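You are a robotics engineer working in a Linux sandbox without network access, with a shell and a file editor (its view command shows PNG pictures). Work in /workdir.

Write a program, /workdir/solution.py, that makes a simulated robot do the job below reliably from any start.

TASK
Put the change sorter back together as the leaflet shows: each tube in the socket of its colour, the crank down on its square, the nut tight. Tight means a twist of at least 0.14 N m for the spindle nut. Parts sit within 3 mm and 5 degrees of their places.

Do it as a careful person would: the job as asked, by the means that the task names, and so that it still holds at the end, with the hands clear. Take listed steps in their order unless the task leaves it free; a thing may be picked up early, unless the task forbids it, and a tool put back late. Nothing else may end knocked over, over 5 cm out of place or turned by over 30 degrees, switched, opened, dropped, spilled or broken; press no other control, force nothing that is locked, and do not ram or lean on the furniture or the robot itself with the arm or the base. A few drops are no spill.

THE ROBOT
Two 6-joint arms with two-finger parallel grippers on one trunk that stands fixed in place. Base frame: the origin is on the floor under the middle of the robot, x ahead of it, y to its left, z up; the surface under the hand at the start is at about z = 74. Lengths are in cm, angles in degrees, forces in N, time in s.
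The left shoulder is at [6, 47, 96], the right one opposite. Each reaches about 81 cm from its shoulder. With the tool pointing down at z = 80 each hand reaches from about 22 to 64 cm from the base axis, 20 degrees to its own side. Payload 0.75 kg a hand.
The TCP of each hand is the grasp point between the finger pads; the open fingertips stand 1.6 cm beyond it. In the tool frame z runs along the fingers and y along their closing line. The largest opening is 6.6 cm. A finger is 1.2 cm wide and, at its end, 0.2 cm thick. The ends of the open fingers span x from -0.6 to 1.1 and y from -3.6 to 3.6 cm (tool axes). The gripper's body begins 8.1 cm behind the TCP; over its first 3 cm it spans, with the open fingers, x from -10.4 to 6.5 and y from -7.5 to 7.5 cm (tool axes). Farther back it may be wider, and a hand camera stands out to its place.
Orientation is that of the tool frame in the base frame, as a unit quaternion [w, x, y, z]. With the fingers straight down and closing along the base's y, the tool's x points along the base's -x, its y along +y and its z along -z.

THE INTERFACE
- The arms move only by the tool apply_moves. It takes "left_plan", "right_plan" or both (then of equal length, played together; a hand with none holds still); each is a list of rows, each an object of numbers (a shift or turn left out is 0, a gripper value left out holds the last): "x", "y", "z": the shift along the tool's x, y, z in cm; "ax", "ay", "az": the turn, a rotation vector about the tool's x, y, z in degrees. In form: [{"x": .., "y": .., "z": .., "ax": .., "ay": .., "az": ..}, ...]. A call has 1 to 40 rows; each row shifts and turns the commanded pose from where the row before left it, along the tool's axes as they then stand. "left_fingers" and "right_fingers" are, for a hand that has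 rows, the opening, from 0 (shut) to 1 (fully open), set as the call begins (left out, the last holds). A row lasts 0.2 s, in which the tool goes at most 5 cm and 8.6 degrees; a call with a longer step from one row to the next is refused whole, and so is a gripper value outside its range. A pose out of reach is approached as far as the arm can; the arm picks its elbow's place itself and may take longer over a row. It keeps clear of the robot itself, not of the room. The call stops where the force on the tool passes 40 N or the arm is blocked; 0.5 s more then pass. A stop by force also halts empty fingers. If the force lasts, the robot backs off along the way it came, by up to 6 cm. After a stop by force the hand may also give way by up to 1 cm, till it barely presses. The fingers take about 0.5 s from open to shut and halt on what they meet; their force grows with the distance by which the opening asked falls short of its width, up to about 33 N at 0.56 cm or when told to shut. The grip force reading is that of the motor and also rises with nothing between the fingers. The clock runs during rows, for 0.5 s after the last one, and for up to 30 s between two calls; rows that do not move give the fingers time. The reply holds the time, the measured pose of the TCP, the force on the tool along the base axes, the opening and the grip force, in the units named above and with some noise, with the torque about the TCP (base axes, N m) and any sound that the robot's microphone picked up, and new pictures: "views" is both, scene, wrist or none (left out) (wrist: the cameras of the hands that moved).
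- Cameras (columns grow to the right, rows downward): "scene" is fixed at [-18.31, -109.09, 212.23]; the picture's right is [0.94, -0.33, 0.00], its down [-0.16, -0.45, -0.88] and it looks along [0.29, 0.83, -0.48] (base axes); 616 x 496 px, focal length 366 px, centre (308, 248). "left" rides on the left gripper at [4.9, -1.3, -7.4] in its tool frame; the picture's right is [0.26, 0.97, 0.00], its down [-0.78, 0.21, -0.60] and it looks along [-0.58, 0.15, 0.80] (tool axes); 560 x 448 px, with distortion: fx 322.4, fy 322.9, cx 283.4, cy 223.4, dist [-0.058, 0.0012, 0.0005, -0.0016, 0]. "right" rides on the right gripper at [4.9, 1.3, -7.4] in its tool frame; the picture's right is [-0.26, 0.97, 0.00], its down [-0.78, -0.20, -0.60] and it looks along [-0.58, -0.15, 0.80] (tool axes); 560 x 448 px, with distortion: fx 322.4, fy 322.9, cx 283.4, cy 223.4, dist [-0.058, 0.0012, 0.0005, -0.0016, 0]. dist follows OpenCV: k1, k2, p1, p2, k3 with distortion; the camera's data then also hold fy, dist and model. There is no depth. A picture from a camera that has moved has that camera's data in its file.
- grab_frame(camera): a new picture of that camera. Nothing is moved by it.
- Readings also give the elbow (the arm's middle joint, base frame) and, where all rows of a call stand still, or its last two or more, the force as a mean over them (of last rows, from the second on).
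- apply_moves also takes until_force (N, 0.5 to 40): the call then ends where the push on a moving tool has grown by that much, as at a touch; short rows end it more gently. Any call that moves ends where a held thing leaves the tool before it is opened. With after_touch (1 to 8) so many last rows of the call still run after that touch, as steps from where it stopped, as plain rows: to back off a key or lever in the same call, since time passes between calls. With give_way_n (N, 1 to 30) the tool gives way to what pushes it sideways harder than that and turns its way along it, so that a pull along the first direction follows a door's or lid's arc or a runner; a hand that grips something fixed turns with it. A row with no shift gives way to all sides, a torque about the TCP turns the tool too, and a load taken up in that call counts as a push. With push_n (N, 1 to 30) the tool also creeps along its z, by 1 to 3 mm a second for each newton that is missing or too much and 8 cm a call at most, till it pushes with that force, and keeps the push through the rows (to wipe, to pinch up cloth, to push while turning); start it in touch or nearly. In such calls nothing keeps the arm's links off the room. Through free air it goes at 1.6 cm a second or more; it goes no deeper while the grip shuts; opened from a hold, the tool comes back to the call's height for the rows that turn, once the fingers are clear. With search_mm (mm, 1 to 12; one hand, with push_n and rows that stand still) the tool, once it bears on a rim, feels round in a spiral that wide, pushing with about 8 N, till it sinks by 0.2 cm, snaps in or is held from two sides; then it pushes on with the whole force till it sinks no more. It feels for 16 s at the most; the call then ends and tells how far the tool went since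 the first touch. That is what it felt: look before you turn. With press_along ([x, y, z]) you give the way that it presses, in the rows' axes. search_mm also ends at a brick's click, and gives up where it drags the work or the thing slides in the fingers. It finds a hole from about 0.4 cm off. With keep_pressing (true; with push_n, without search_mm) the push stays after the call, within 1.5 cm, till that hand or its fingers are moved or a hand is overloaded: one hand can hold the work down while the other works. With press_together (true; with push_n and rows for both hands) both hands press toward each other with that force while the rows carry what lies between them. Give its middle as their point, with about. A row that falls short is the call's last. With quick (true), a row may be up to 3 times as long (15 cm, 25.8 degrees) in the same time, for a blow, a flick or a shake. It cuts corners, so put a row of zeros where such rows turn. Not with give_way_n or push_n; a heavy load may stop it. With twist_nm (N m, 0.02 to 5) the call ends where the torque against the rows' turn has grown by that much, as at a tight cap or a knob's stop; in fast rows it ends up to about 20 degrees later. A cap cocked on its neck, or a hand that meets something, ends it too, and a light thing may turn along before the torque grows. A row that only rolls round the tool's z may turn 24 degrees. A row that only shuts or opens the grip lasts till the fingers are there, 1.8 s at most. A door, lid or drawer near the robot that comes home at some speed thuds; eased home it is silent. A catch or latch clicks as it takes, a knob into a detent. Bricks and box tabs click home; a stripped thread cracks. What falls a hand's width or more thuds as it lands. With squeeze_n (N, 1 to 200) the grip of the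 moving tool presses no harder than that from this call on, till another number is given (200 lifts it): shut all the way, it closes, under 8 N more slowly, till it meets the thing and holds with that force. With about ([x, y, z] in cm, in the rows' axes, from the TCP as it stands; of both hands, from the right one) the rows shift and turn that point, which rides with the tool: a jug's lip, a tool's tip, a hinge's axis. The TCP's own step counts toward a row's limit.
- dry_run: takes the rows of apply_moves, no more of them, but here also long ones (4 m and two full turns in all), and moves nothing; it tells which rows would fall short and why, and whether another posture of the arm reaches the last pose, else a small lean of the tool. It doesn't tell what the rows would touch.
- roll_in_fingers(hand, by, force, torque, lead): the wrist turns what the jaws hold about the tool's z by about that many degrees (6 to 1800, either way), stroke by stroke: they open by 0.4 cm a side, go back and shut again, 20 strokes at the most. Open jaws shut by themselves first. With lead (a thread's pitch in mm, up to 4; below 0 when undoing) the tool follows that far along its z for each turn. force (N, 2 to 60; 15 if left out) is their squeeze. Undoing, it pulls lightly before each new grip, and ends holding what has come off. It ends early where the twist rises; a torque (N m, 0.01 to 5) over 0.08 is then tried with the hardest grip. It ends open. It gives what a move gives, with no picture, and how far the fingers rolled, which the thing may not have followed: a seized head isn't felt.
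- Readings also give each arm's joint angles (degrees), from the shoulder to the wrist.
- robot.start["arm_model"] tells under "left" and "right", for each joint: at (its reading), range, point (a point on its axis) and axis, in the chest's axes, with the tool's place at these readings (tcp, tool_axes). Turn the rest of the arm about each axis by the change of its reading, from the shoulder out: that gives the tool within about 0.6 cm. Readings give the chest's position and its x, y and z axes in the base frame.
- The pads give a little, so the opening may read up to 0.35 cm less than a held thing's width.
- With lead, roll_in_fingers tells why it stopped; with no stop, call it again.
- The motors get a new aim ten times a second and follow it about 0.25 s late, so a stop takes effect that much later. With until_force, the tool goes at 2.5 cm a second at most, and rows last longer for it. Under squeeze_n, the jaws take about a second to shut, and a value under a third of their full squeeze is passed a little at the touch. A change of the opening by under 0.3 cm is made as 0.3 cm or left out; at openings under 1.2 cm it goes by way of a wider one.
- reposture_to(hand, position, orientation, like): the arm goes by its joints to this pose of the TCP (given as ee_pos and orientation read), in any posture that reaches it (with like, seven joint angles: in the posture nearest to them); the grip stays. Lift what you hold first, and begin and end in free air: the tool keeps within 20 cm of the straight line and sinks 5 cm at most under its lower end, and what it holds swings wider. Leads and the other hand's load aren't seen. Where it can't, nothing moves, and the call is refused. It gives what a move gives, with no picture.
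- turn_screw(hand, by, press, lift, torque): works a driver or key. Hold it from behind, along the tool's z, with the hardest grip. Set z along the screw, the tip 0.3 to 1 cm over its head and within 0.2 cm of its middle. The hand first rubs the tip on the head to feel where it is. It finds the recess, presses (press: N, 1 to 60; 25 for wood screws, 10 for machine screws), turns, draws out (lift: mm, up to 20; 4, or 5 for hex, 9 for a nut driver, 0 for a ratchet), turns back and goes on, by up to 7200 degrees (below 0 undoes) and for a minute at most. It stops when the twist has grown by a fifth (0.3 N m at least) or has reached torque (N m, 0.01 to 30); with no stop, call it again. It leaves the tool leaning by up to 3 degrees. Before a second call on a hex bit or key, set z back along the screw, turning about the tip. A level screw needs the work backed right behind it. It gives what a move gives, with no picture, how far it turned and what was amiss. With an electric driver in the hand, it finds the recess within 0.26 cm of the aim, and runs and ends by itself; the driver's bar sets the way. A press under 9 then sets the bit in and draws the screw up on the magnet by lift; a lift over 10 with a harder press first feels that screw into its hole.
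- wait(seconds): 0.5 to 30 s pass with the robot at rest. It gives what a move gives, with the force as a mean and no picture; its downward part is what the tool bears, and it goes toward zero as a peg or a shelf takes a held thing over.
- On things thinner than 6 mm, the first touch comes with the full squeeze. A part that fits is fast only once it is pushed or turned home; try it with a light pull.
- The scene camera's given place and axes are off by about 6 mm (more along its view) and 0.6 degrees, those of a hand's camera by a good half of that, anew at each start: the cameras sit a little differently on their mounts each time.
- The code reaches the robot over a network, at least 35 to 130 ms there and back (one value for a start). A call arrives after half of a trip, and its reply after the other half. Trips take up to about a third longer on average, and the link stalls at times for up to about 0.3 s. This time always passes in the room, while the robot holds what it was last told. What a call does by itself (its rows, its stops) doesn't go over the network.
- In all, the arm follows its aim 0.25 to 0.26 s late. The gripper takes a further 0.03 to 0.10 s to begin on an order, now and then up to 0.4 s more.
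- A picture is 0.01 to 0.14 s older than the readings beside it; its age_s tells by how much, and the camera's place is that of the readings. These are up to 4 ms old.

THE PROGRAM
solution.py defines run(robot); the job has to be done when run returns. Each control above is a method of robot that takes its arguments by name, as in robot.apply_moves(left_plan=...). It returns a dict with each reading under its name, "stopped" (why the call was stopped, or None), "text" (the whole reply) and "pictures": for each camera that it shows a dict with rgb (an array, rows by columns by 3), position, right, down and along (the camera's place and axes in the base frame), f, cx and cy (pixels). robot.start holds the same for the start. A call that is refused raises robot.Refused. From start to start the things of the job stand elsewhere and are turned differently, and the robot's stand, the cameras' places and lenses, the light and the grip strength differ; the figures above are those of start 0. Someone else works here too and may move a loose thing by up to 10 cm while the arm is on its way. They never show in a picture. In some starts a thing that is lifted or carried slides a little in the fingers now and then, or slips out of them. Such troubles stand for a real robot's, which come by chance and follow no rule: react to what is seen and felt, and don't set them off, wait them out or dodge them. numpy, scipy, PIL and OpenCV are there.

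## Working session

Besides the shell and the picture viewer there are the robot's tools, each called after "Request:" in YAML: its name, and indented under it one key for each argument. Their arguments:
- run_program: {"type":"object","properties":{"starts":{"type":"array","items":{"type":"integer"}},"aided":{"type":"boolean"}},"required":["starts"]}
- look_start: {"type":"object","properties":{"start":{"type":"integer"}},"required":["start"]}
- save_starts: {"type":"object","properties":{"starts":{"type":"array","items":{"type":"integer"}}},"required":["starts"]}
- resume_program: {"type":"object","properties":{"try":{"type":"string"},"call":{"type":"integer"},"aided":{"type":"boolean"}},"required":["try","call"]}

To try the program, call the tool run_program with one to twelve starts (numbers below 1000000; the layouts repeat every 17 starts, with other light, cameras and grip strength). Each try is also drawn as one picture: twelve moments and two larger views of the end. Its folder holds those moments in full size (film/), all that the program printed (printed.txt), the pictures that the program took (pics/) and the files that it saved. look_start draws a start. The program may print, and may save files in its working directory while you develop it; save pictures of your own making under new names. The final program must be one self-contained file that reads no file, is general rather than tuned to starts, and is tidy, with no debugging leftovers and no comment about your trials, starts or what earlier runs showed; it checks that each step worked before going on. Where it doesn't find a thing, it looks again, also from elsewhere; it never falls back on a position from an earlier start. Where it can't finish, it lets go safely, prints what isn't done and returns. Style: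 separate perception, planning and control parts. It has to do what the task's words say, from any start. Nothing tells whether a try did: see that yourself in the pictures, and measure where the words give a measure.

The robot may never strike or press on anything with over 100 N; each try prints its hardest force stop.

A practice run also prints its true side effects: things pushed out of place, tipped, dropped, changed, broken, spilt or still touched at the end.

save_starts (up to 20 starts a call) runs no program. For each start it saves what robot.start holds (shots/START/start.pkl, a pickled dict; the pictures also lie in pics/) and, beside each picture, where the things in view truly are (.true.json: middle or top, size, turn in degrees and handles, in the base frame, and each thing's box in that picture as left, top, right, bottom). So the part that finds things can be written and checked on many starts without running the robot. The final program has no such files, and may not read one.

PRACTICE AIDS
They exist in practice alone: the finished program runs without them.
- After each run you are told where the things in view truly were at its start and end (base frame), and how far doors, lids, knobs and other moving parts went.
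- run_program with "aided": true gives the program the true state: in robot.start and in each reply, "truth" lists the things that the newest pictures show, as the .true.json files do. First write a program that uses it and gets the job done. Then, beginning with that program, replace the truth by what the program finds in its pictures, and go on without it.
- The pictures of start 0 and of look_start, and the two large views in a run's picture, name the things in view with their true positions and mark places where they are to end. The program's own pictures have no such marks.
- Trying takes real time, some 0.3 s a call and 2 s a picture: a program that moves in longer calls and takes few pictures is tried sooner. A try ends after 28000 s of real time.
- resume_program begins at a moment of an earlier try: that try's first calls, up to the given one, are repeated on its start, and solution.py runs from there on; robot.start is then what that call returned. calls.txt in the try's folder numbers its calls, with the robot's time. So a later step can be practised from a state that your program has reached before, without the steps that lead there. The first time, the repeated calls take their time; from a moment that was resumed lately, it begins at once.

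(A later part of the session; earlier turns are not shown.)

```bash
cd /workdir && cat src/e_planning.py
```

```text
# =============================================================================
# Planning
# =============================================================================

APPROACH = 7.0      # how far behind a grasp the hand stops to look
LIFT = 4.0          # how far a part is lifted from where it stood
HOVER = 1.2         # how far above its first touch a part is held to be looked at
OPEN_ROOM = 2.2     # how far from everything a hand stays while it travels
STROKE_WORTH = 800  # the cost of a stroke, times its span

# The spans of distance, and of angle from the vertical, from which to look.
ViewStyle = namedtuple('ViewStyle', 'distances slants may_stay')
SURVEY_VIEW = ViewStyle((38, 46), (0, 30), False)
CLOSE_VIEW = ViewStyle((22, 36), (5, 35), False)
SEARCH_VIEW = ViewStyle((28, 40), (20, 45), False)
SIDE_VIEW = ViewStyle((20, 42), (35, 75), True)
NEAR_VIEW = ViewStyle((15, 21), (25, 50), True)

# offset: how the part's frame is turned, by its symmetry, for the grasp; tip: how far the part is tipped into it;
# passing: a pose in the air, and the transfer by which the other hand takes the part on from there.
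Transfer = namedtuple('Transfer', 'cost hand grasp offset tip seat passing',
                      defaults=[None, None, np.eye(4), 0, None, None])
NO_TRANSFER = Transfer(np.inf)
# transfer: the hand and its grasp on a post; places: the poses that the base takes; blockers: the parts in its way.
Drag = namedtuple('Drag', 'transfer places blockers')


class Obstacles:
    """The table, and the bodies and balls that a hand has to keep clear of.

    table is the level of its top, and front the least x to which it is known to reach.
    """

    def __init__(self, table, bodies, balls=None, front=-np.inf):
        self.table, self.bodies, self.balls, self.front = table, bodies, balls, front

    def clearance(self, centres, radii):
        """Least gap, up to 3 cm, that each set of balls leaves to the obstacles."""
        def gaps_to(centre, radius):
            return np.sqrt(np.abs(squares - points @ (2 * centre) + centre @ centre)) - radii - radius

        points = centres.reshape(-1, 3)
        radii, squares = np.broadcast_to(radii, centres.shape[:-1]).ravel(), np.einsum('ni,ni->n', points, points)
        gaps = np.minimum(points[:, 2] - self.table + 0.4 - radii, 3.0)
        for shape, pose in self.bodies:
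            near = np.flatnonzero(gaps_to(transform(pose, shape.centre[None])[0], shape.radius) < 3)
            local = transform(inverse(pose), points[near])
            inside = (np.maximum(shape.low - local, local - shape.high) < 3 + radii[near, None]).all(1)
            near, local = near[inside], local[inside]
            if len(near):
                gaps[near] = np.minimum(gaps[near], shape.distance(local) - radii[near])
        if self.balls is not None:
            for centre, radius in zip(*self.balls):
                gaps = np.minimum(gaps, gaps_to(centre, radius) - 3.0)
        return gaps.reshape(centres.shape[:-1]).min(-1)

    def hides(self, points, eye):
        """Which of the points something hides from the eye."""
        rays = unit(eye - points)
        hidden = np.zeros(len(points), bool)
        for shape, pose in self.bodies:
            local = transform(inverse(pose), np.vstack([points + 0.5 * rays, eye]))
            hidden |= shape.hides(local[:-1], local[-1])
        if self.balls is not None:
            offsets = self.balls[0][:, None] - points
            along = np.clip((offsets * rays).sum(2), 0, np.linalg.norm(eye - points, axis=1))
            misses = np.linalg.norm(offsets - along[..., None] * rays, axis=2)
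            hidden |= (misses < self.balls[1][:, None] + 0.4).any(0)
        return hidden

    def arm_clearance(self, linkage, joints, carried):
        """Least gap that an arm leaves in each of the postures, with the balls that its tool carries."""
        postures = joints.reshape(-1, 6)
        batches = np.array_split(postures, len(postures) * len(carried) // 40000 + 1)
        gaps = [self.clearance(*linkage.balls(batch, carried)) for batch in batches]
        return np.concatenate(gaps).reshape(joints.shape[:-1])


def equivalents(pose, period):
    """The pose turned about its z by each multiple of the period."""
    return pose @ turn('z', np.arange(0, 360, period))


def station_costs(linkage, grasps, poses, rise, obstacles=None, letting_go=False, leeway=0.0):
    """Cost of each grasp (rows) on a part at each pose (columns), with the way to and from it.

    It is high near the ends of the arm's reach and near obstacles, and infinite beyond the leeway.
    """
    if len(grasps) > 1 and len(grasps) * len(poses) > 3000:
        halves = grasps[:len(grasps) // 2], grasps[len(grasps) // 2:]
        return np.vstack([station_costs(linkage, half, poses, rise, obstacles, letting_go, leeway) for half in halves])
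    tools = poses[None] @ np.array([grasp.pose for grasp in grasps])[:, None]
    joints = linkage.solve(np.array([tools, tools @ shift(z=-2.5), tools @ shift(z=-APPROACH), shift(z=rise) @ tools]))
    margin = np.minimum(joint_margin(joints) + 10 * leeway, 2 * (spare_reach(joints) + leeway))
    costs = np.where(margin > 0.3, 12 / (np.maximum(margin, 0) + 1) + (joints[..., 3] / 90) ** 2, np.inf).max(0)
    if obstacles is not None:
        openings = np.array([release_opening(grasp.width) if letting_go else grasp.opening for grasp in grasps])
        for opening in np.unique(openings):
            chosen = np.isfinite(costs) & (openings == opening)[:, None]
            room = obstacles.arm_clearance(linkage, joints[:, chosen], hand_balls(opening)).min(0)
            costs[chosen] += np.where(room + leeway > 0.02, 4 * np.maximum(1 - room / 0.8, 0) ** 2, np.inf)
    return costs


def release_opening(width):
    return max(width + 0.6, 1.3)


def rise_over(seat):
    """How far above its place a part is held to be looked at."""
    return max([ledge.height for ledge in seat.ledges], default=0) + HOVER


def seat_costs(linkage, grasps, host, seat, obstacles=None, leeway=0.0):
    """Cost of each grasp (rows) at each of a seat's equal places (columns).

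    Also the span of the clockwise stroke that is best made from there, which is none without a thread.
    """
    lowest = seat.slide - seat.thread
    targets = equivalents(host @ seat.pose @ shift(z=lowest), seat.turns) @ seat.stance
    costs = station_costs(linkage, grasps, targets, rise_over(seat) - lowest, obstacles, True, leeway)
    if not seat.thread:
        return costs + seat.awkwardness, np.zeros_like(costs)
    spans = np.arange(0, 181, seat.turns)
    worst = np.maximum.accumulate([np.roll(costs, span // seat.turns, 1) for span in spans])[spans >= 40]
    totals = STROKE_WORTH / spans[spans >= 40, None, None] + 2 * worst
    return totals.min(0), spans[spans >= 40][totals.argmin(0)]


def looking_ahead(linkages, host, seat, next_part, next_seat):
    """The seat, with the cost of each of its equal places for the part that goes onto this one."""
    costs = np.array([min(seat_costs(linkage, next_part.grasps, place, next_seat)[0].min() for linkage in linkages)
                      for place in equivalents(host @ seat.pose, seat.turns)]).clip(0, 20)
    return seat._replace(awkwardness=costs - costs.min())


def cheapest(transfers):
    return min([NO_TRANSFER, *transfers], key=lambda transfer: transfer.cost)


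def tipping(grasp, tips):
    """How a part turns between the pads of a grasp as it is tipped by this angle, or by each of these."""
    level = (inverse(grasp.hinge) @ grasp.pose @ shift(z=0.6))[2, 3]
    return grasp.hinge @ about((0, 0, level), turn('x', tips)) @ inverse(grasp.hinge)


def shunning(part, failures):
    """The part, with a higher cost for each grasp that is like more than one of these."""
    def weighed(grasp):
        likes = sum(np.less(gap(grasp.pose, failure.pose), (3, 25)).all() for failure in failures)
        return grasp._replace(cost=grasp.cost + 2 * max(likes - 1, 0))

    righting = part.righting._replace(grasps=list(map(weighed, part.righting.grasps)))
    return part._replace(grasps=list(map(weighed, part.grasps)), righting=righting)


def plan_picks(linkage, part, pose, obstacles, tips=(0,)):
    """The ways, best first, in which a hand can pick a part up, tipping it by one of the tips."""
    offsets, picks = equivalents(np.eye(4), part.symmetry), []
    tipped = [grasp._replace(pose=turned @ grasp.pose) for grasp in part.grasps for turned in tipping(grasp, tips)]
    costs = station_costs(linkage, tipped, pose @ offsets, LIFT, obstacles).reshape(-1, len(tips), len(offsets))
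    for grasp, table in zip(part.grasps, costs + np.abs(tips)[:, None] / 2):
        i, j = np.unravel_index(table.argmin(), table.shape)
        if abs(tips[i]) > 36:       # so that the upper finger still gets behind the part's edge
            grasp = grasp._replace(opening=min(grasp.opening, 2.5))
        if np.isfinite(table[i, j]):
            picks.append(Transfer(table[i, j] / 2 + grasp.cost, linkage.hand, grasp, offsets[j], tips[i]))
    return sorted(picks, key=lambda pick: pick.cost)


def plan_transfer(linkages, part, pose, host, seat, obstacles, tips=(0,)):
    """The best hand and grasp to take a part from its pose to a seat."""
    transfers = []
    for linkage in linkages:
        picks = plan_picks(linkage, part, pose, obstacles, tips)
        if picks:
            costs = seat_costs(linkage, [pick.grasp for pick in picks], host, seat, obstacles)[0].min(1)
            transfers += [pick._replace(cost=pick.cost + cost, seat=seat) for pick, cost in zip(picks, costs)]
    return cheapest(transfers)


def hand_gaps(first, second):
    """The gap that two hands leave between them, for each first (rows) and each second grasp (columns)."""
    balls = hand_balls(3.0, coarse=True)
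    these, those = (transform(np.array([grasp.pose for grasp in grasps]), balls[:, :3]) for grasps in (first, second))
    return np.array([(np.linalg.norm(those[:, :, None] - centres, axis=3) - balls[:, 3:] - balls[:, 3]).min((1, 2))
                     for centres in these])


def plan_meeting(giver, picks, taker, part, host, seat, obstacles, worst=np.inf):
    """The best of a giver's picks after which it can pass the part to the taker.

    worst is the most that the taker's grasp costs at the seat, even if it is no good there.
    """
    meetings = np.concatenate([equivalents(shift(x, y, obstacles.table + 17 + abs(tilt) / 18), ROUND) @ turn('y', tilt)
                               for x, y, tilt in product((24, 30), (-8, 0, 8), (0, 90, -90))])
    ends = seat_costs(taker, part.grasps, host, seat, obstacles)[0].min(1).clip(0, worst)
    ends += [grasp.cost for grasp in part.grasps]
    gives, takes = [pick.grasp for pick in picks], [grasp for grasp, end in zip(part.grasps, ends) if end < np.inf]
    if not (gives and takes):
        return NO_TRANSFER
    giving = station_costs(giver, gives, meetings, 0) + [[pick.cost] for pick in picks] + lean_of(meetings) / 15
    taking = station_costs(taker, takes, meetings, LIFT) + ends[ends < np.inf, None]
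    pairs, choices = np.argwhere(hand_gaps(gives, takes) > 3.0), []
    for k in range(len(meetings)):
        totals = giving[pairs[:, 0], k] + taking[pairs[:, 1], k]
        usable = np.flatnonzero(totals < np.inf)
        choices += [(totals[pair], *pairs[pair], k) for pair in usable[np.argsort(totals[usable])[:60]]]
    for cost, i, j, k in sorted(choices)[:600]:
        held = giver.solve(meetings[k] @ gives[i].pose)
        beside = Obstacles(obstacles.table, obstacles.bodies, giver.balls(held, hand_balls(0, coarse=True)))
        coming = taker.solve(meetings[k] @ takes[j].pose @ shift(z=-APPROACH))
        if (beside.arm_clearance(taker, coming, hand_balls(takes[j].opening)) > OPEN_ROOM + 0.4
                and obstacles.clearance(transform(meetings[k], part.shape.samples), 0) > OPEN_ROOM + 0.6):
            second = Transfer(0, taker.hand, takes[j], seat=seat)
            return picks[i]._replace(cost=cost, seat=seat, passing=(meetings[k], second))
    return NO_TRANSFER


def plan_passing(linkages, part, pose, host, seat, obstacles, tips=(0,)):
    """A transfer in which one hand picks a part up and passes it to the other."""
    return cheapest(plan_meeting(giver, plan_picks(giver, part, pose, obstacles, tips), taker, part, host, seat,
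                                 obstacles) for giver, taker in permutations(linkages))


def free_spots(part, obstacles, random):
    """Poses on the table, in its frame and in no order, where a part can stand with room all round."""
    spots = np.array([(x, y, 0) for x in np.arange(max(obstacles.front + 3, 27), 58, 2) for y in range(-42, 43, 2)])
    extent = np.linalg.norm(part.shape.samples[:, :2], axis=1).max()
    room = Obstacles(0, obstacles.bodies).clearance((spots + [0, 0, obstacles.table + 1])[:, None], extent)
    return shift(*random.permutation(spots[room > np.interp(extent, [3, 7], [2.9, 1.2])]).T)


def plan_relay(linkages, part, pose, host, seat, obstacles, random):
    """A transfer to a spot on the table from which a second one reaches the seat."""
    table, spots = shift(z=obstacles.table), free_spots(part, obstacles, random)
    between_arms = sorted(spots[35:], key=lambda spot: spot[0, 3] + 1.2 * abs(spot[1, 3]))[:70:2]
    spots = equivalents(np.reshape([*spots[:35], *between_arms], (-1, 1, 4, 4)), ROUND)
    legs = np.full((2, spots.shape[0] * spots.shape[1]), np.inf)
    for linkage in linkages:
        ends = (station_costs(linkage, part.grasps, equivalents(pose, part.symmetry), LIFT, obstacles),
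                seat_costs(linkage, part.grasps, host, seat, obstacles)[0])
        for leg, end in zip(legs, ends):
            costs = end.min(1) + [grasp.cost for grasp in part.grasps]
            chosen = [i for i in np.argsort(costs)[:40] if np.isfinite(costs[i])]
            if chosen:
                middle = station_costs(linkage, [part.grasps[i] for i in chosen], table @ np.concatenate(spots), LIFT)
                np.minimum(leg, (middle + costs[chosen, None]).min(0), out=leg)
    totals = legs.reshape(2, len(spots), -1, part.symmetry // ROUND).min(2).sum(0)
    best = NO_TRANSFER
    for i in np.argsort(totals.min(1))[:12]:
        spot = spots[i, totals[i].argmin()]
        first = plan_transfer(linkages, part, pose, table, Seat('table', spot, part.symmetry), obstacles)
        cost = max(first.cost, plan_transfer(linkages, part, table @ spot, host, seat, obstacles).cost)
        if cost < best.cost:
            best = first._replace(cost=cost)
    return best


def table_seats(part, tilts, obstacles, random, count, attitude=np.eye(4)):
    """Seats at so many free spots of the table, turned every way, for a part at each of the tilts."""
    spots = equivalents(free_spots(part, obstacles, random)[:count, None], 30).reshape(-1, 4, 4)
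    stances = part.shape.resting(tilts, attitude)
    return [Seat('table', spot, 360, stance=stance) for stance, spot in product(stances, spots)]


def plan_set_down(linkage, grasp, seats, obstacles):
    """The best of these seats on the table for a part that is held by this grasp."""
    if not seats:
        return NO_TRANSFER
    places = shift(z=obstacles.table) @ np.array([seat.pose @ seat.stance for seat in seats])
    costs = station_costs(linkage, [grasp], places, LIFT, obstacles, True)[0] + lean_of(places) / 15
    return Transfer(costs.min(), linkage.hand, grasp, seat=seats[costs.argmin()])


def plan_righting(linkages, part, pose, obstacles, random):
    """A transfer that sets a fallen part on its foot or, failing that, lays it so that the next one can."""
    def laying(pose, seats):
        transfers = []
        for linkage in linkages:
            for pick in plan_picks(linkage, part, pose, obstacles)[:24]:
                end = plan_set_down(linkage, pick.grasp, seats, obstacles)
                transfers.append(pick._replace(cost=pick.cost + end.cost, seat=end.seat))
        return cheapest(transfers)

    footings = table_seats(part, part.righting.tilts, obstacles, random, 8)
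    for pitch in part.righting.pitches:
        footings += table_seats(part, [0], obstacles, random, 8, turn('y', pitch))
    best = laying(pose, footings)
    sides = table_seats(part, part.righting.sides, obstacles, random, 20) if best.cost > 15 else []
    for _ in range(8 if sides else 0):
        turning = laying(pose, [sides[i] for i in random.permutation(len(sides))[:12]])
        if turning.hand:
            then = laying(shift(z=obstacles.table) @ turning.seat.pose @ turning.seat.stance, footings)
            best = cheapest([best, turning._replace(cost=turning.cost + then.cost)])
    return best


def plan_order(linkages, pose):
    """The tubes in the order in which they are best set into a base at this pose: the most hemmed in first."""
    def strain(name):
        bodies = [(PARTS[other].shape, pose @ SEATS[other].pose) for other in waiting if other != name]
        grasps, obstacles = PARTS[name].grasps, Obstacles(pose[2, 3], [*bodies, (PARTS['base'].shape, pose)])
        costs = [seat_costs(linkage, grasps, pose, SEATS[name], obstacles)[0].min(1) for linkage in linkages]
        return max(np.add(costs, [grasp.cost for grasp in grasps]).min(), 6)

    waiting, order = list(TUBES), []
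    while waiting:
        order.insert(0, min(reversed(waiting), key=strain))
        waiting.remove(order[0])
    return order


def ease_of_seats(pose):
    """How easily the arms reach the seats of a base at this pose: below 0 if it is too far off or faces away."""
    facing = abs(wrap(yaw_of(pose) - 90)) - np.interp(pose[0, 3], [30, 42, 50, 58], [-60, 0, 48, 72])
    return min(facing / 15, (58.5 - pose[0, 3]) / 4)


def ease_of_rider(linkages, part, pose, obstacles):
    """The same measure for a part that lies on the base, with its pose and the obstacles in the base's frame."""
    grasps = []
    for grasp in (*part.grasps, *part.righting.grasps):
        tools, balls = equivalents(pose, part.symmetry) @ grasp.pose, hand_balls(grasp.opening)
        room = obstacles.clearance(transform(tools, balls[:, :3]), balls[:, 3])
        grasps += [grasp._replace(pose=tool) for tool in tools[room > 0.12]]

    def ease(base):
        costs = [station_costs(linkage, grasps, base[None], LIFT).min() for linkage in linkages if grasps]
        return min(ease_of_seats(base) + 0.5, 2 - min(costs, default=np.inf) / 4)

    return ease


def dragged(pose, post, step, ease):
    """The poses of the base as a post is drawn along by such steps, until the ease reaches 1; or None."""
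    places = [pose]
    while ease(places[-1]) < 1:
        if len(places) > 24:
            return None
        lever = places[-1][:3, :3] @ post
        angle = np.degrees(np.cross(lever, step)[2] / (FOOT_CIRCLE ** 2 + lever @ lever))
        places.append(shift(*step) @ about(places[-1][:3, 3] + lever, turn('z', angle)) @ places[-1])
    return np.array(places)


def plan_drag(linkages, pose, ease, load, loose, obstacles):
    """The best way to draw the base within reach by a post.

    load holds the bodies that go along, in the base's frame, and loose, by name, those that could make way.
    """
    def is_in_way(body):
        gaps = Obstacles(0, [body]).clearance(transform(places, rim), 0)
        return gaps.min() < min(gaps[0], 1.5) - 0.3

    rim = PARTS['base'].shape.samples[PARTS['base'].shape.samples[:, 2] < POST_TOP]
    drags = [Drag(NO_TRANSFER, None, [])]
    for (post, grasps), heading in product(POST_GRASPS.items(), range(90, 271, 15)):
        places = dragged(pose, post, turn('z', heading)[:3, 0], ease)
        if places is None or any(map(is_in_way, obstacles.bodies)):
            continue
        blockers = [name for name, body in loose.items() if is_in_way(body)]
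        staying = [*obstacles.bodies, *(body for name, body in loose.items() if name not in blockers)]
        for linkage in linkages:
            costs = np.array([grasp.cost + len(places) / 2 + 12 * len(blockers) for grasp in grasps])
            for place in places[[0, len(places) // 2, -1]]:
                around = Obstacles(obstacles.table, [*staying, *((shape, place @ local) for shape, local in load)])
                costs += station_costs(linkage, grasps, place[None], 0, around)[:, 0] / 3
            drags.append(Drag(Transfer(costs.min(), linkage.hand, grasps[costs.argmin()]), places, blockers))
    return min(drags, key=lambda drag: drag.transfer.cost)


def plan_route(linkage, start, goal, carried, obstacles):
    """Way points in joint angles that lead clear of the obstacles to the goal, or None."""
    def room(first, second):
        return obstacles.arm_clearance(linkage, linkage.line(first, second, 1.5, 5.0), carried).min()

    def exits(joints, *steps):
        """Postures in the open that are reached from this one by such steps up, inward and back along the tool."""
        tool, here = linkage.tool(joints), obstacles.arm_clearance(linkage, joints, carried)
        inward = unit(SHOULDER[linkage.hand][:2] - tool[:2, 3])
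        options = linkage.solve(np.array([shift(*(back * inward), up) @ tool @ shift(z=-draw)
                                          for up, back, draw in product(*steps)]))
        options[0] = joints
        options = options[joint_margin(options) > min(joint_margin(joints) - 0.1, 1)]
        options = options[obstacles.arm_clearance(linkage, options, carried) > OPEN_ROOM + 0.2]
        return [option for option in options if room(joints, option) > min(here - 0.35, 1.5)]

    def gateways(joints):
        return (exits(joints, (0, 3, 7, 12, 18, 26), (0, 7, 16), (0, 6))
                or exits(joints, range(0, 13, 2), np.arange(0, 8, 1.5), range(0, 9, 2))[:10])

    def effort(route):
        """How far the joints go, and how far the tool gets above the table and towards its edge."""
        stops = np.array([start, *route, goal])
        x, _, z = linkage.tool(np.linspace(stops[:-1], stops[1:], 4))[..., :3, 3].T
        return (np.linalg.norm(np.diff(stops, axis=0)[:, :5], axis=1).sum()
                + 2 * z.mean() + 15 * np.maximum(obstacles.front + 7 - x, 0).mean())

    routes = sorted(map(list, product(gateways(start), gateways(goal))), key=effort)
    routes = routes[:20] + routes[20::5] + [[out, resting_joints(linkage), into] for out, into in routes[::11]]
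    for route in routes:
        if all(room(first, second) > OPEN_ROOM for first, second in zip(route, route[1:])):
            return route + [goal]
    return None


def resting_joints(linkage):
    return linkage.solve(shift(24, 48 * SIDE[linkage.hand], 108) @ DOWN)


def plan_view(linkage, joints, lens, held, points, weights, style, obstacles, random, across=None):
    """Joint angles, best first, at which the hand's camera sees the most of the points past what is held.

    held has points of that, in the tool's axes. With across, the place of another camera,
    views that cross its line of sight are preferred.
    """
    def worth(cameras):
        """What each point (columns) is worth in the picture of each camera (rows), if nothing hides it."""
        sights = cameras[:, None, :3, 3] - points
        ranges = np.linalg.norm(sights, axis=2)
        slants = np.degrees(np.arccos(sights[..., 2] / ranges))
        return (weights * lens.sees(transform(inverse(cameras), points), cover, 15)
                * np.minimum(style.distances[0] / ranges, 1) * (slants < style.slants[1] + 18))

    count, middle = 5000, np.average(points, 0, weights)
    aims = points[random.choice(len(points), count, p=weights / weights.sum())]
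    aims += random.uniform(0, 1, (count, 1)) * (middle - aims)
    cameras = (shift(*aims.T) @ turn('z', random.uniform(0, 360, count))
               @ turn('y', 180 - random.uniform(*style.slants, count))
               @ turn('z', random.uniform(0, 360, count))
               @ shift(z=-random.uniform(*style.distances, count))
               @ turn('x', random.uniform(-18, 4, count)))
    mount = CAMERA_MOUNT[linkage.hand]
    angles = linkage.solve(cameras @ inverse(mount))
    usable = (joint_margin(angles) > 8) & (cameras[:, 0, 3] > 22) & (np.abs(cameras[:, 1, 3]) < 58)
    usable[usable] = obstacles.arm_clearance(linkage, angles[usable], hand_balls(FULL_OPENING)) > 2.9
    angles = angles[usable]
    if style.may_stay and obstacles.arm_clearance(linkage, joints, hand_balls(FULL_OPENING)) > 2.0:
        angles = np.vstack([angles, joints])
    cameras = linkage.tool(angles) @ mount

    cover = lens.cover([(inverse(mount), FULL_OPENING)], 12, held=transform(inverse(mount), held))
    totals = np.concatenate([worth(batch).sum(1) for batch in np.array_split(cameras, 10)])
    travel = np.abs(angles - joints).max(1, initial=0)
    ease = np.where(travel > 0, 1 - travel / 500, 1.2)
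    if across is not None:
        crossing = np.cross(unit(cameras[:, :3, 3] - middle), unit(across - middle))
        ease *= 0.3 + np.linalg.norm(crossing, axis=1)
    scores = {i: ease[i] * (worth(cameras[i, None]) * ~obstacles.hides(points, cameras[i, :3, 3])).sum()
              for i in np.argsort(-totals * ease)[:60]}
    return [angles[i] for i in sorted(scores, key=scores.get, reverse=True)[:6]]
```

```bash
cd /workdir && sed -n 1,218p src/b_parts.py
```

```text
# =============================================================================
# Models of the parts
# =============================================================================
# Each part's frame has its origin on the underside and z up. On the base, x runs
# along the row of sockets and -y is the front.

ANY, GLASS, TEAL, GREEN, RED, BLUE, ORANGE, YELLOW, CREAM, BLACK, BRASS, WOOD, STEEL = range(13)

FEET, PLATE_TOP, POST_TOP, TOWER_TOP, LUG_TOP = 0.22, 1.97, 9.74, 11.75, 12.44
SOCKET_Y, SOCKET_TOP, SLOT_Y = -5.31, 3.0, -7.905
SPINDLE, SPINDLE_TOP = (0, 1.73), 19.0
PIN_X, PIN_TOP, FOOT_CIRCLE = 8.41, 11.0, 11.0
TUBE_HEIGHT, TUBE_RINGS = 7.48, (2.4, 4.4, 6.4)
STAND_FLOOR, STRIP_LEVEL = 0.4, 7.0
BOWL_FLOOR, HUB_TOP, SQUARE_TOP = 0.43, 4.57, 5.37
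KNOB_X, CRANK_PLAY = 5.64, 9.0
# Colour, place of the socket along the row, and radius of each tube.
TUBES = {'quarter tube': (ORANGE, 5.60, 1.455), 'dime tube': (GREEN, -5.60, 1.135),
         'nickel tube': (BLUE, 1.71, 1.30), 'penny tube': (RED, -2.00, 1.19)}
ROUND = 15          # the step of the turns that are tried for a round part
FALLEN = 55         # the lean beyond which a part does not settle on its foot

# pose: the tool in the part's frame; width: of the part between the pads;
# opening: of the fingers on the way in; cost: how much it is to be avoided;
# hinge: a frame on the part's opposite edge, with x along it and z towards the hand.
Grasp = namedtuple('Grasp', 'pose width opening cost hinge', defaults=[np.eye(4)])
# Pairs of points, facing along the normals, at the first of which a channel of the picture reads higher.
Marks = namedtuple('Marks', 'channel higher lower normals')
TINT, SATURATION, BRIGHTNESS = range(3)
# For a part that has fallen over. grasps: more of them; sides: the turns about x at which it can lie;
# tilts: those from which it settles on its foot; pitches: the turns about y from which it does so too.
Righting = namedtuple('Righting', 'grasps sides tilts pitches', defaults=[(), (), (0, 20, -20, 35, -35, 50, -50), ()])
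# symmetry: the turn about z that leaves the part the same; key: a colour to seek it by, and
# where on the part, give or take, its middle lies; patch: how much of it shows, in square cm;
# swivel: how far it may turn about z as the fingers shut on it; marks: what tells its ends apart.
Part = namedtuple('Part', 'shape symmetry key patch grasps swivel marks righting',
                  defaults=[(), 0, (), Righting()])


def pinches(point, heading, width, opening, depth, cost=0.0, steepest=50):
    """Grasps that close across the heading and lean along it, with the point on the pads."""
    grasps = []
    for way, lean in product((0, 180), range(-steepest, steepest + 1, 5)):
        if abs(lean) > 20 or lean % 10 == 0:
            pose = (shift(*point) @ turn('z', heading + way) @ turn('y', -lean) @ DOWN
                    @ shift(-0.2 * depth, 0, -depth))
            grasps.append(Grasp(pose, width, opening, cost + (lean / 30) ** 2 + 0.3 * (lean < 0)))
    return grasps


def fan(frame, leans, width, opening, depth, cost=2.0):
    """Grasps that close along the y of a frame, at its origin, and lean from its z."""
    pad = DOWN @ shift(-0.2 * depth, 0, -depth)
    return [Grasp(frame @ turn('y', lean) @ turn('z', way) @ pad, width, opening, cost)
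            for lean, way in product(leans, (0, 180))]


def base_part():
    pieces = [Box((-9.5, 9.5), (-9.0, 9.0), (FEET, PLATE_TOP), TEAL, 0.49),
              Box((-3.38, 3.38), (-2.6, 8.42), (1.37, TOWER_TOP), TEAL, 0.4),
              Ring(SPINDLE, 0, 0.39, (TOWER_TOP - 0.3, 18.87), STEEL, 0.25)]
    for colour, x, radius in TUBES.values():
        pieces.append(Ring((x, SOCKET_Y), radius + 0.07, radius + 0.36, (PLATE_TOP, SOCKET_TOP), colour, 0))
    for side in (-1, 1):
        post = (1.67, POST_TOP)
        pieces += [Box((side * 0.91, side * 1.5), (7.24, 8.32), (TOWER_TOP - 0.3, LUG_TOP), TEAL, 0.08),
                   Box((side * 7.73, side * 8.27), (-7.66, -4.21), post, TEAL),
                   Box((side * 7.73, side * 8.27), (-8.79, -8.15), post, TEAL),
                   Box((side * 8.27, side * 9.11), (-8.79, -4.21), post, TEAL),
                   Ring((side * PIN_X, SOCKET_Y + 0.02), 0, 0.305, (POST_TOP - 0.2, 10.87), STEEL, 0.2)]
    return Part(Shape(0.45, *pieces), 360, (TEAL, (0, 0.5, 4.5), 3.5), 380)


def tube_part(colour, radius):
    shape = Shape(0.25, Ring((0, 0), 0, radius, (0, TUBE_HEIGHT), colour, 0.04),
                  Hole((0, 0), radius - 0.2, TUBE_HEIGHT))
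    grasps = pinches((0, 0, TUBE_HEIGHT - 0.7), 0, 2 * radius, 2 * radius + 2.2, 0.8, steepest=70)
    grasps += pinches((0, 0, TUBE_HEIGHT - 0.4), 0, 2 * radius, 2 * radius + 2.2, 1.15, 4, 65)
    radial, up = turn('z', np.arange(0, 360, 20))[:, :3, 0], np.array([0, 0, 1])
    marks = [Marks(SATURATION, radius * radial + (TUBE_HEIGHT - level) * up, radius * radial + level * up, radial)
             for level in TUBE_RINGS]
    marks.append(Marks(BRIGHTNESS, (radius - 0.1) * radial + TUBE_HEIGHT * up, 0.3 * radial + TUBE_HEIGHT * up, up))
    spares = [grasp for level in (1.0, 3.0, 5.0, 6.5) for grasp in
              fan(shift(z=level) @ turn('z', 90), range(30, 181, 15), 2 * radius, 2 * radius + 1.8, 0.8)]
    spares += [grasp for level in (2.5, 5.0) for grasp in
               fan(shift(z=level) @ turn('z', 90), range(45, 136, 15), 2 * radius, 2 * radius + 1.0, 1.4, 7)]
    return Part(shape, ROUND, (colour, (0, 0, TUBE_HEIGHT / 2), 0.8), 14, grasps, 0, marks,
                Righting(spares, (90, -90), (0,)))


def stand_part():
    blocks = [Box((x * 4.71, x * 6.27), (y * 0.275, y * 1.03), (0.25, 2.15), WOOD)
              for x, y in product((-1, 1), repeat=2)]
    plate = Box((-7.5, 7.5), (-2.97, 2.97), (0, 0.35), WOOD)
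    return Part(Shape(0.3, plate, *blocks), 180, (WOOD, (0, 0, 0.5), 1.5), 70)


def shield_part():
    shape = Shape(0.25, Box((-8.2, 8.2), (-0.19, 0.19), (6.42, 7.61), BLACK),
                  Box((-8.2, 8.2), (-0.19, 0.19), (0, 6.42), GLASS, 0))
    grasps = [grasp for x in (0, -2, 2, -4, 4, -5.5, 5.5)
              for grasp in pinches((x, 0, STRIP_LEVEL), 0, 0.4, 3.2, 0.5, (x / 4) ** 2, 70)]
    rim = np.array([(x, 0, 0) for x in range(-7, 8)] + [(x, 0, z) for x in (-8.2, 8.2) for z in range(1, 6)])
    outward = np.where(rim[:, 2:] > 0, np.sign(rim) * [0.7, 0, 0], [0, 0, -0.7])
    marks = [Marks(TINT, rim - outward, rim + outward, np.array([0, side, 0])) for side in (-1, 1)]
    spares = [grasp for x in (0, -2.5, 2.5, -5, 5, -7, 7)
              for grasp in pinches((x, 0, STRIP_LEVEL), 0, 0.4, 2.4, 0.9, 2 + (x / 4) ** 2, 50)]
    for (angle, half), x in product(((180, 3.8), (90, 8.2), (-90, 8.2)), (-3, 0, 3)):
        hinge = shift(z=3.8) @ turn('y', angle) @ shift(z=-half)
        spares += [grasp._replace(pose=hinge @ grasp.pose, hinge=hinge)
                   for grasp in pinches((x, 0, 2 * half - 0.9), 0, 0.4, 2.4, 0.9, 6, 45)]
    return Part(shape, 180, (BLACK, (0, 0, STRIP_LEVEL), 1.5), 14, grasps, 0, marks, Righting(spares))


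def rail_part():
    holes = [Hole((x, 0.83), radius - 0.205, 0.47) for _, x, radius in TUBES.values()]
    holes += [Hole((side * PIN_X, 0.83), 0.37, 0.47) for side in (-1, 1)]
    shape = Shape(0.3, Box((-9.1, 9.1), (-2.57, 2.57), (0, 0.47), STEEL),
                  Box((-9.1, 9.1), (-2.57, -2.21), (0.45, 1.6), YELLOW),
                  Box((-9.1, 9.1), (2.29, 2.57), (0.37, 1.29), STEEL), *holes)
    grasps = [grasp for x in (0, -2.5, 2.5, -5, 5)
              for grasp in pinches((x, -2.39, 1.2), 0, 0.36, 2.2, 1.1, (x / 4) ** 2)]
    spares = []
    for side, height in ((-1, 1.6), (1, 1.29)):
        wall = shift(0, 2.4 * side, height / 2) @ turn('x', -90 * side)
        spares += fan(wall, range(-45, 46, 15), height, height + 2, 0.6)
    return Part(shape, 360, (YELLOW, (0, -2.39, 1.2), 1.5), 14, grasps, righting=Righting(spares, (90, -90)))


def bowl_part():
    spout = [Box((-1.53, 1.53), (-7.44, -7.16), (0.06, 1.34), RED),
             Box((-1.48, 1.48), (-7.39, -5.0), (0, 0.3), RED, 0)]
    spout += [Box((side * 1.26, side * 1.53), (-7.44, -5.0), (0.06, 1.34), RED) for side in (-1, 1)]
    shape = Shape(0.3, Ring((0, 0), 4.915, 5.25, (0.06, 3.8), CREAM, 0.04),
                  Ring((0, 0), 0.476, 5.21, (0, BOWL_FLOOR), CREAM, 0),
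                  Box((-0.79, 0.79), (5.0, 6.6), (0, 0.45), CREAM), *spout)
    grasps = [grasp for angle in range(0, 360, 15)
              for grasp in pinches(turn('z', angle)[:3, :3] @ [5.08, 0, 2.8], angle + 90, 0.34, 2.6, 0.6)]
    lip = np.array([(x, -7.3, 1.34) for x in (-1.4, -0.5, 0.5, 1.4)])
    marks = [Marks(SATURATION, lip, lip * [0, 0.5, 0.3], np.array([0, 0, 1])),
             Marks(SATURATION, lip * [0.8, 0.9, 0], lip * [0.8, 0.6, 0], np.array([0, 0, -1]))]
    spares = fan(shift(0, -6.7, 0.7) @ turn('z', -90), range(90, 181, 10), 3.06, 5.0, 0.6)
    return Part(shape, 360, (CREAM, (0, 0, 2.2), 1.2), 95, grasps, 3, marks, Righting(spares, (180,)))


def disc_part():
    shape = Shape(0.22, Ring((0, 0), 0, 4.6, (0, 0.41), BLACK),
                  Ring((0, 0), 0, 1.52, (0.2, HUB_TOP), BLACK),
                  Box((-0.9, 0.9), (-0.9, 0.9), (HUB_TOP - 0.2, SQUARE_TOP), STEEL),
                  Hole((0, 0), 0.47, SQUARE_TOP))
    grasps = [grasp for heading in range(0, 90, ROUND)
              for grasp in pinches((0, 0, 3.6), heading, 3.05, 5.2, 0.6, steepest=60)]
    spares = [grasp for heading in range(0, 90, ROUND) for grasp in
              fan(turn('z', heading) @ shift(0, 4.0, 0.2) @ turn('x', -90), range(-40, 41, 20), 0.41, 2.6, 0.5)]
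    return Part(shape, 90, (BLACK, (0, 0, 0.8), 1.2), 60, grasps, 3, righting=Righting(spares))


def crank_part():
    frame = [box for side in (-1, 1)
             for box in (Box((side * 0.99, side * 1.6), (-1.6, 1.6), (0, 0.78), STEEL),
                         Box((-0.99, 0.99), (side * 0.99, side * 1.6), (0, 0.78), STEEL))]
    shape = Shape(0.2, Box((1.6, 6.42), (-0.59, 0.59), (0, 0.75), STEEL),
                  Ring((KNOB_X, 0), 0, 0.69, (0.75, 3.12), RED, 0.08),
                  Ring((-3.1, 0), 0, 1.57, (0, 0.79), STEEL), *frame)
    spares = fan(shift(KNOB_X, 0, 2.1) @ turn('z', 90), range(-130, 131, 10), 1.38, 3.2, 1.0)
    for side in (-1, 1):
        spares += fan(shift(0, 1.1 * side, 0.39) @ turn('x', -90 * side), range(-50, 51, 10), 0.78, 2.8, 0.9)
    spares += fan(shift(z=0.39), range(105, 196, 10), 3.2, 5.0, 1.0)
    return Part(shape, 360, (RED, (KNOB_X, 0, 2.0), 0.4), 3, pinches((0, 0, 0.5), 0, 3.2, 5.0, 1.25),
                righting=Righting(spares, (111, -111, 180), pitches=(-54, -65)))


def nut_part():
    shape = Shape(0.14, Ring((0, 0), 0.45, 1.4, (0.1, 1.3), BRASS))
    grasps = pinches((0, 0, 1.0), 0, 2.8, 4.6, 1.1, steepest=70)
    spares = fan(shift(z=0.7) @ turn('z', 90), range(50, 181, 10), 2.8, 4.6, 1.1)
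    return Part(shape, ROUND, (BRASS, (0, 0, 0.9), 0.4), 7, grasps, righting=Righting(spares, (90, -90, 180)))


# Those that a picture shows most surely come first.
PARTS = {'base': base_part(), 'bowl': bowl_part(), 'disc': disc_part(), 'rail': rail_part(),
         **{name: tube_part(colour, radius) for name, (colour, _, radius) in TUBES.items()},
         'stand': stand_part(), 'shield': shield_part(), 'nut': nut_part(), 'crank': crank_part()}
HUB_SQUARE = Shape(0.1, Box((-0.9, 0.9), (-0.9, 0.9), (HUB_TOP, SQUARE_TOP), STEEL))
POST_GRASPS = {(x, SOCKET_Y, 0): pinches((x, -6.3, POST_TOP - 1.1), 90, 1.38, 3.4, 0.6)
               + [grasp for heading in (30, 60, 120, 150)
                  for grasp in pinches((x, SOCKET_Y, POST_TOP + 0.8), heading, 0.61, 2.6, 1.2, 5)]
               for x in (-PIN_X, PIN_X)}
KNOB_GRASPS = [grasp for heading in range(0, 180, ROUND)
               for grasp in pinches((KNOB_X, 0, 2.4), heading, 1.38, 3.4, 1.1, steepest=60)]

# Where a part may catch on its way down. height: above its place; corners: where on its underside;
# tilt: how far its near side is dipped to find the way in; swing: how far it is turned aside at first;
# lead: how far beyond its place it is set down; draw: how far short of it the hand then aims.
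Ledge = namedtuple('Ledge', 'height corners tilt swing lead draw', defaults=[[(0, 0)], 0, 0, 0.17, 0.2])
# host: what takes the part; pose: its place in the host's frame; turns: the turn about z between
# equal places; slide: the last stretch, which it may go by itself; thread: how far down it is screwed from there;
# stance: how the part is tilted in that place; awkwardness: what each of the equal places costs later on.
Seat = namedtuple('Seat', 'host pose turns ledges slide thread stance awkwardness', defaults=[(), 0, 0, np.eye(4), 0])
DISC_LEVEL = TOWER_TOP + BOWL_FLOOR
THREAD_TOP, THREAD_LENGTH, THREAD_PITCH = 18.57, 0.76, 0.125
SQUARE, SHIELD_ENDS = list(product((-1, 1), repeat=2)), [(-8.2, 0), (8.2, 0)]
STAND_SEAT = Seat('stand', shift(z=STAND_FLOOR), 180, [Ledge(1.75, SHIELD_ENDS, 5)])
# In the leaflet's order.
SEATS = {
    **{name: Seat('base', shift(x, SOCKET_Y, PLATE_TOP), ROUND, [Ledge(SOCKET_TOP - PLATE_TOP, SQUARE, 6)])
       for name, (_, x, _) in TUBES.items()},
    'shield': Seat('base', shift(0, SLOT_Y, PLATE_TOP), 180, [Ledge(POST_TOP - PLATE_TOP, SHIELD_ENDS, 5)], 1.7),
    'rail': Seat('base', shift(0, SOCKET_Y - 0.81, POST_TOP), 360,
                 [Ledge(PIN_TOP - POST_TOP, [(-PIN_X, 0.83), (PIN_X, 0.83)])]),
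    'bowl': Seat('base', shift(*SPINDLE, TOWER_TOP), 360,
                 [Ledge(SPINDLE_TOP - TOWER_TOP), Ledge(THREAD_TOP - TOWER_TOP),
                  Ledge(LUG_TOP - TOWER_TOP, [(0, 6)], swing=2)]),
    'disc': Seat('base', shift(*SPINDLE, DISC_LEVEL), ROUND, [Ledge(SPINDLE_TOP - DISC_LEVEL)]),
    'crank': Seat('disc', shift(z=HUB_TOP), 90, [Ledge(SQUARE_TOP - HUB_TOP, SQUARE, -6, 0.9, 0.11, 0.5)]),
    'nut': Seat('base', shift(*SPINDLE, THREAD_TOP), 5, [Ledge(SPINDLE_TOP - THREAD_TOP)], thread=THREAD_LENGTH),
}
```

```bash
cd /workdir && cat src/g_workbench.py; cat dev/e28.py; cat dev/mk.sh; cat dev/final.py
```

```text
# =============================================================================
# Control: both arms, with their cameras, among the parts
# =============================================================================

class Workbench:
    """Looks, and moves either hand clear of everything that is known to be on the table."""

    SURVEY_VIEWS = 36

    def __init__(self, robot):
        self.robot = robot
        self.world = World(robot.start)
        self.vision = Vision(self.world, robot.start)
        self.arms = {hand: Arm(robot, hand, self.world.read) for hand in HANDS}
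        self.random = np.random.default_rng(1)
        self.pictures = []
        self.front = -np.inf    # the least x to which the table is known to reach
        self.wary = True        # whether to keep above wherever a missing part might stand

    def held(self, hand):
        return [name for name in self.world.parts() if self.world.holders[name] == hand]

    def held_points(self, hand):
        """Points, in the tool's axes, all over what a hand holds."""
        points = [transform(self.world.pose(name, hand), PARTS[name].shape.samples) for name in self.held(hand)]
        return np.vstack([np.zeros((0, 3)), *points])

    def missing(self):
        return [name for name in PARTS if not self.world.knows(name)]

    def obstacles(self, hand=None, without=(), ahead=()):
        """What may be in the way of a hand, with the postures ahead of the other; with no hand, the things alone."""
        world, table = self.world, self.world.pose('table')
        bodies = [(PARTS[name].shape, world.pose(name)) for name in world.parts()
                  if name not in without and world.holders[name] != hand]
        bodies += [(LEAFLET, table), (PLINTH, np.eye(4))]
        if self.missing() and self.wary:
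            height = max(PARTS[name].shape.high[2] for name in self.missing()) + 0.5
            bodies.append((Shape(9, Box((17, 95), (-70, 70), (0, height), GLASS)), table))
            bodies += [(Shape(9, Box(*zip(PARTS[name].shape.low, PARTS[name].shape.high), GLASS)), pose)
                       for name, pose in self.vision.last_poses.items() if name in self.missing()]
        balls = None
        if hand:
            other = OTHER_HAND[hand]
            postures = np.vstack([world.joints[other], *ahead])
            centres, radii = world.linkages[other].balls(postures, hand_balls(world.openings[other], coarse=True))
            balls = np.concatenate(centres), np.tile(radii, len(postures))
        return Obstacles(table[2, 3], bodies, balls, self.front)

    def carried(self, hand, opening=None):
        """Balls, in the tool's axes, that cover a hand and what it holds."""
        fingers = hand_balls(max(opening or 0, self.world.openings[hand]))
        return np.vstack([fingers, np.pad(self.held_points(hand), [(0, 0), (0, 1)], constant_values=0.2)])

    def look(self, *hands):
        """Takes and reads pictures; returns the names of the parts that were seen."""
        reply = self.robot.apply_moves(views='wrist', **{hand + '_plan': [{}] for hand in hands})
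        for arm in self.arms.values():
            arm.note(reply)
        for name in self.held('left') + self.held('right'):
            self.world.loosen(name, self.world.play(name, 0.04))
        self.pictures = [self.vision.develop(hand, reply['pictures'][hand]) for hand in hands]
        if self.vision.rough:
            return self.vision.get_bearings(reply, self.pictures)
        return self.vision.update(self.pictures)

    def make_way(self, hand, postures):
        """Sends the other arm to rest if it is near any of these postures."""
        if self.crowded(hand, postures):
            self.rest(OTHER_HAND[hand])

    def crowded(self, hand, joints):
        other_arm = Obstacles(0, [], self.obstacles(hand).balls)
        return other_arm.arm_clearance(self.world.linkages[hand], joints, self.carried(hand)).min() < 1.0

    def travel(self, hand, goal, opening=None, yield_way=True):
        """Takes an arm round the obstacles to these joint angles; tells if there was a way."""
        arm, linkage = self.arms[hand], self.world.linkages[hand]
        route = None
        if not self.crowded(hand, goal):
            route = plan_route(linkage, arm.joints, goal, self.carried(hand, opening), self.obstacles(hand))
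        if route is None:
            return yield_way and self.rest(OTHER_HAND[hand]) and self.travel(hand, goal, opening, False)
        path = []
        for leg, (first, second) in enumerate(zip([arm.joints, *route], route)):
            if np.abs(second - first).max() > 0.01:
                line = linkage.line(first, second, 2.2 if leg in (0, len(route) - 1) else 4.2, 7.4)
                path += [(first + line[0]) / 2, *line[:-1], (np.vstack([first, line])[-2] + second) / 2, second]
        fingers = {} if opening is None or self.held(hand) else {hand + '_fingers': opening / FULL_OPENING}
        arm.follow(path or [goal], **fingers)
        return True

    def rest(self, hand):
        return self.travel(hand, resting_joints(self.world.linkages[hand]), yield_way=False)

    def line_to(self, hand, pose, step):
        """Joint angles that take a tool straight to a pose."""
        start = self.world.pose(hand)
        twist = pose_twist(inverse(start) @ pose)
        count = int(np.max(np.divide(gap(start, pose), [step, 3 * step]))) + 1
        return self.reach(hand, np.array([start @ twist_pose(twist * (i + 1) / count) for i in range(count)]))

    def reach(self, hand, tools, tolerance=0.4):
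        """Joint angles that bring a tool this near to each of the poses."""
        linkage = self.world.linkages[hand]
        path = np.clip(linkage.solve(tools, JOINT_LOW[2]), JOINT_LOW - 4, JOINT_HIGH + 1)
        if np.linalg.norm((linkage.tool(path) - tools)[..., :3, 3], axis=-1).max() > tolerance:
            raise Trouble(f'the {hand} hand cannot reach far enough')
        return path

    def back_off(self, hand):
        """Draws a hand back along its fingers, or as nearly so as it can."""
        tools = self.world.pose(hand) @ shift(z=-np.arange(1, APPROACH + 0.1))
        self.arms[hand].follow(self.reach(hand, tools, np.inf))

    def glide(self, hand, pose, step=1.5, **options):
        self.arms[hand].follow(self.line_to(hand, pose, step), **options)

    def settle(self, hand, pose, tolerance, point=(0, 0, 0), tries=3):
        """Glides to a pose, and corrects until a point of the tool is near enough its place."""
        for _ in range(tries):
            self.glide(hand, pose)
            if gap(pose @ shift(*point), self.world.pose(hand) @ shift(*point))[0] < tolerance:
                break

    def view(self, hand, points, weights, style, across=None, opening=FULL_OPENING, ahead=()):
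        """Brings a hand's camera to where it sees the points; tells if it got there."""
        here = self.arms[hand].joints
        views = plan_view(self.world.linkages[hand], here, self.vision.lenses[hand], self.held_points(hand),
                          points, weights, style, self.obstacles(hand, ahead=ahead), self.random, across)
        return any(np.allclose(joints, here) or self.travel(hand, joints, opening, False) for joints in views)

    def points_on(self, name, count):
        points = transform(self.world.pose(name), PARTS[name].shape.samples)
        return points[::len(points) // count + 1]

    def inspect(self, hand, name, style=CLOSE_VIEW):
        """Looks closely at a part; tells if it was seen."""
        points = self.points_on(name, 80)
        return self.view(hand, points, np.ones(len(points)), style) and name in self.look(hand)

    def coverage(self, picture, spots):
        """How well, from 0 to 1, a picture would show a part that stood on each of the spots."""
        camera = self.world.pose(picture.hand + ' camera')
        local = transform(inverse(camera), np.array([spots, spots + [0, 0, 5]]))
        ranges = np.linalg.norm(local[0], axis=1)
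        return (picture.lens.sees(local, picture.cover, 25).all(0) * np.minimum(45 / ranges, 1) ** 2
                * (camera[2, 3] - spots[:, 2] > 0.66 * ranges) * ~self.obstacles().hides(spots, camera[:3, 3]))

    def lose_missed(self):
        """Gives up the places of parts that are no longer seen there; of a holder before what it holds."""
        world, vision = self.world, self.vision
        for name in world.parts():
            if (world.knows(name) and vision.misses[name] >= 2 and name not in vision.fitted
                    and world.holders[name] not in HANDS):
                vision.lose(name)

    def survey(self):
        """Looks over the table from changing places until every part on it is accounted for."""
        spots = TABLE_SPOTS + [0, 0, TABLE_LEVEL + 1.5]
        spots = spots[LEAFLET.distance(TABLE_SPOTS) > 0]
        coverage = np.zeros(len(spots))
        for count in range(self.SURVEY_VIEWS):
            self.lose_missed()
            if not (self.vision.rough or self.missing()):
                return
            points, weights, style, across = spots, 0.3 ** coverage, SURVEY_VIEW, None
            for name, pose in self.vision.last_poses.items():
                if name in self.missing():
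                    weights = np.where(np.linalg.norm(spots[:, :2] - pose[:2, 3], axis=1) < 14,
                                       13 * 0.3 ** coverage, weights)
            for search in list(self.vision.searches.values())[:count % 9 < 6 and self.world.knows('base')]:
                points = transform(self.world.pose('table'), search.likely_places(200))
                weights, style = np.ones(len(points)), SEARCH_VIEW
                across = self.world.pose(self.pictures[0].hand + ' camera')[:3, 3]
            shares = {hand: weights * np.interp(points[:, 1] * SIDE[hand], [-16, 0], [1e-6, 1]) for hand in HANDS}
            if count % 3 == 0:
                hand = max(HANDS, key=lambda hand: shares[hand].sum() / (5 if self.held(hand) else 1))
                self.rest(OTHER_HAND[hand])
            self.view(hand, points, shares[hand], style, across, FULL_OPENING - 1.2 * (count % 2))
            self.look(hand)
            coverage += self.coverage(self.pictures[0], spots)
            if points is spots:
                coverage += 0.15 * shares[hand] / shares[hand].max()
        raise Defeat('not found: ' + ', '.join(self.missing()))
# dev: full job with logs; resumes
RESUME={}
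def run(robot):
    try:
        if robot.start['clock']>5:
            import re
            r,n,todo=RESUME[int(re.search(r'start(\d+)',_os.getcwd()).group(1))]
            j=begin(robot,(r,n));j.bench.vision.searches={}
            for a in j.bench.arms.values(): a.take_over()
            j.recover()
            if j.bench.vision.searches: j.bench.look('right')
            try:
                for n in todo: j.fit(n);checkpoint('done '+n)
            except (Trouble,Defeat) as e: note('TROUBLE',e)
            j.withdraw()
        else:
            undone=begin(robot).run();note('UNDONE',undone);print('undone',undone)
    except Exception: note(_tb.format_exc());print('CRASH')
#!/bin/sh
cd /workdir; cat src/*.py dev/rec.py $1 > solution.py; python3 -c "import ast;ast.parse(open('solution.py').read())"
"""builds the final solution.py: src without the dev notes"""
import glob,re,ast,sys
s=''.join(open(f).read() for f in sorted(glob.glob('/workdir/src/*.py')))
s=re.sub(r'(?m)^\s*(note|checkpoint)\(.*\)\n','',s) if False else ''.join(l for l in s.splitlines(True) if not re.match(r'\s*(note\(|checkpoint\(|self\.log\b)',l))
s=re.sub(r"except Trouble as trouble:\n(?!\s*print)","except Trouble:\n",s)
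s=re.sub(r'\n\n+(# =+\n# )',r'\n\n\n\1',s)
ast.parse(s);open(sys.argv[1] if sys.argv[1:] else '/workdir/solution.py','w').write(s)
```

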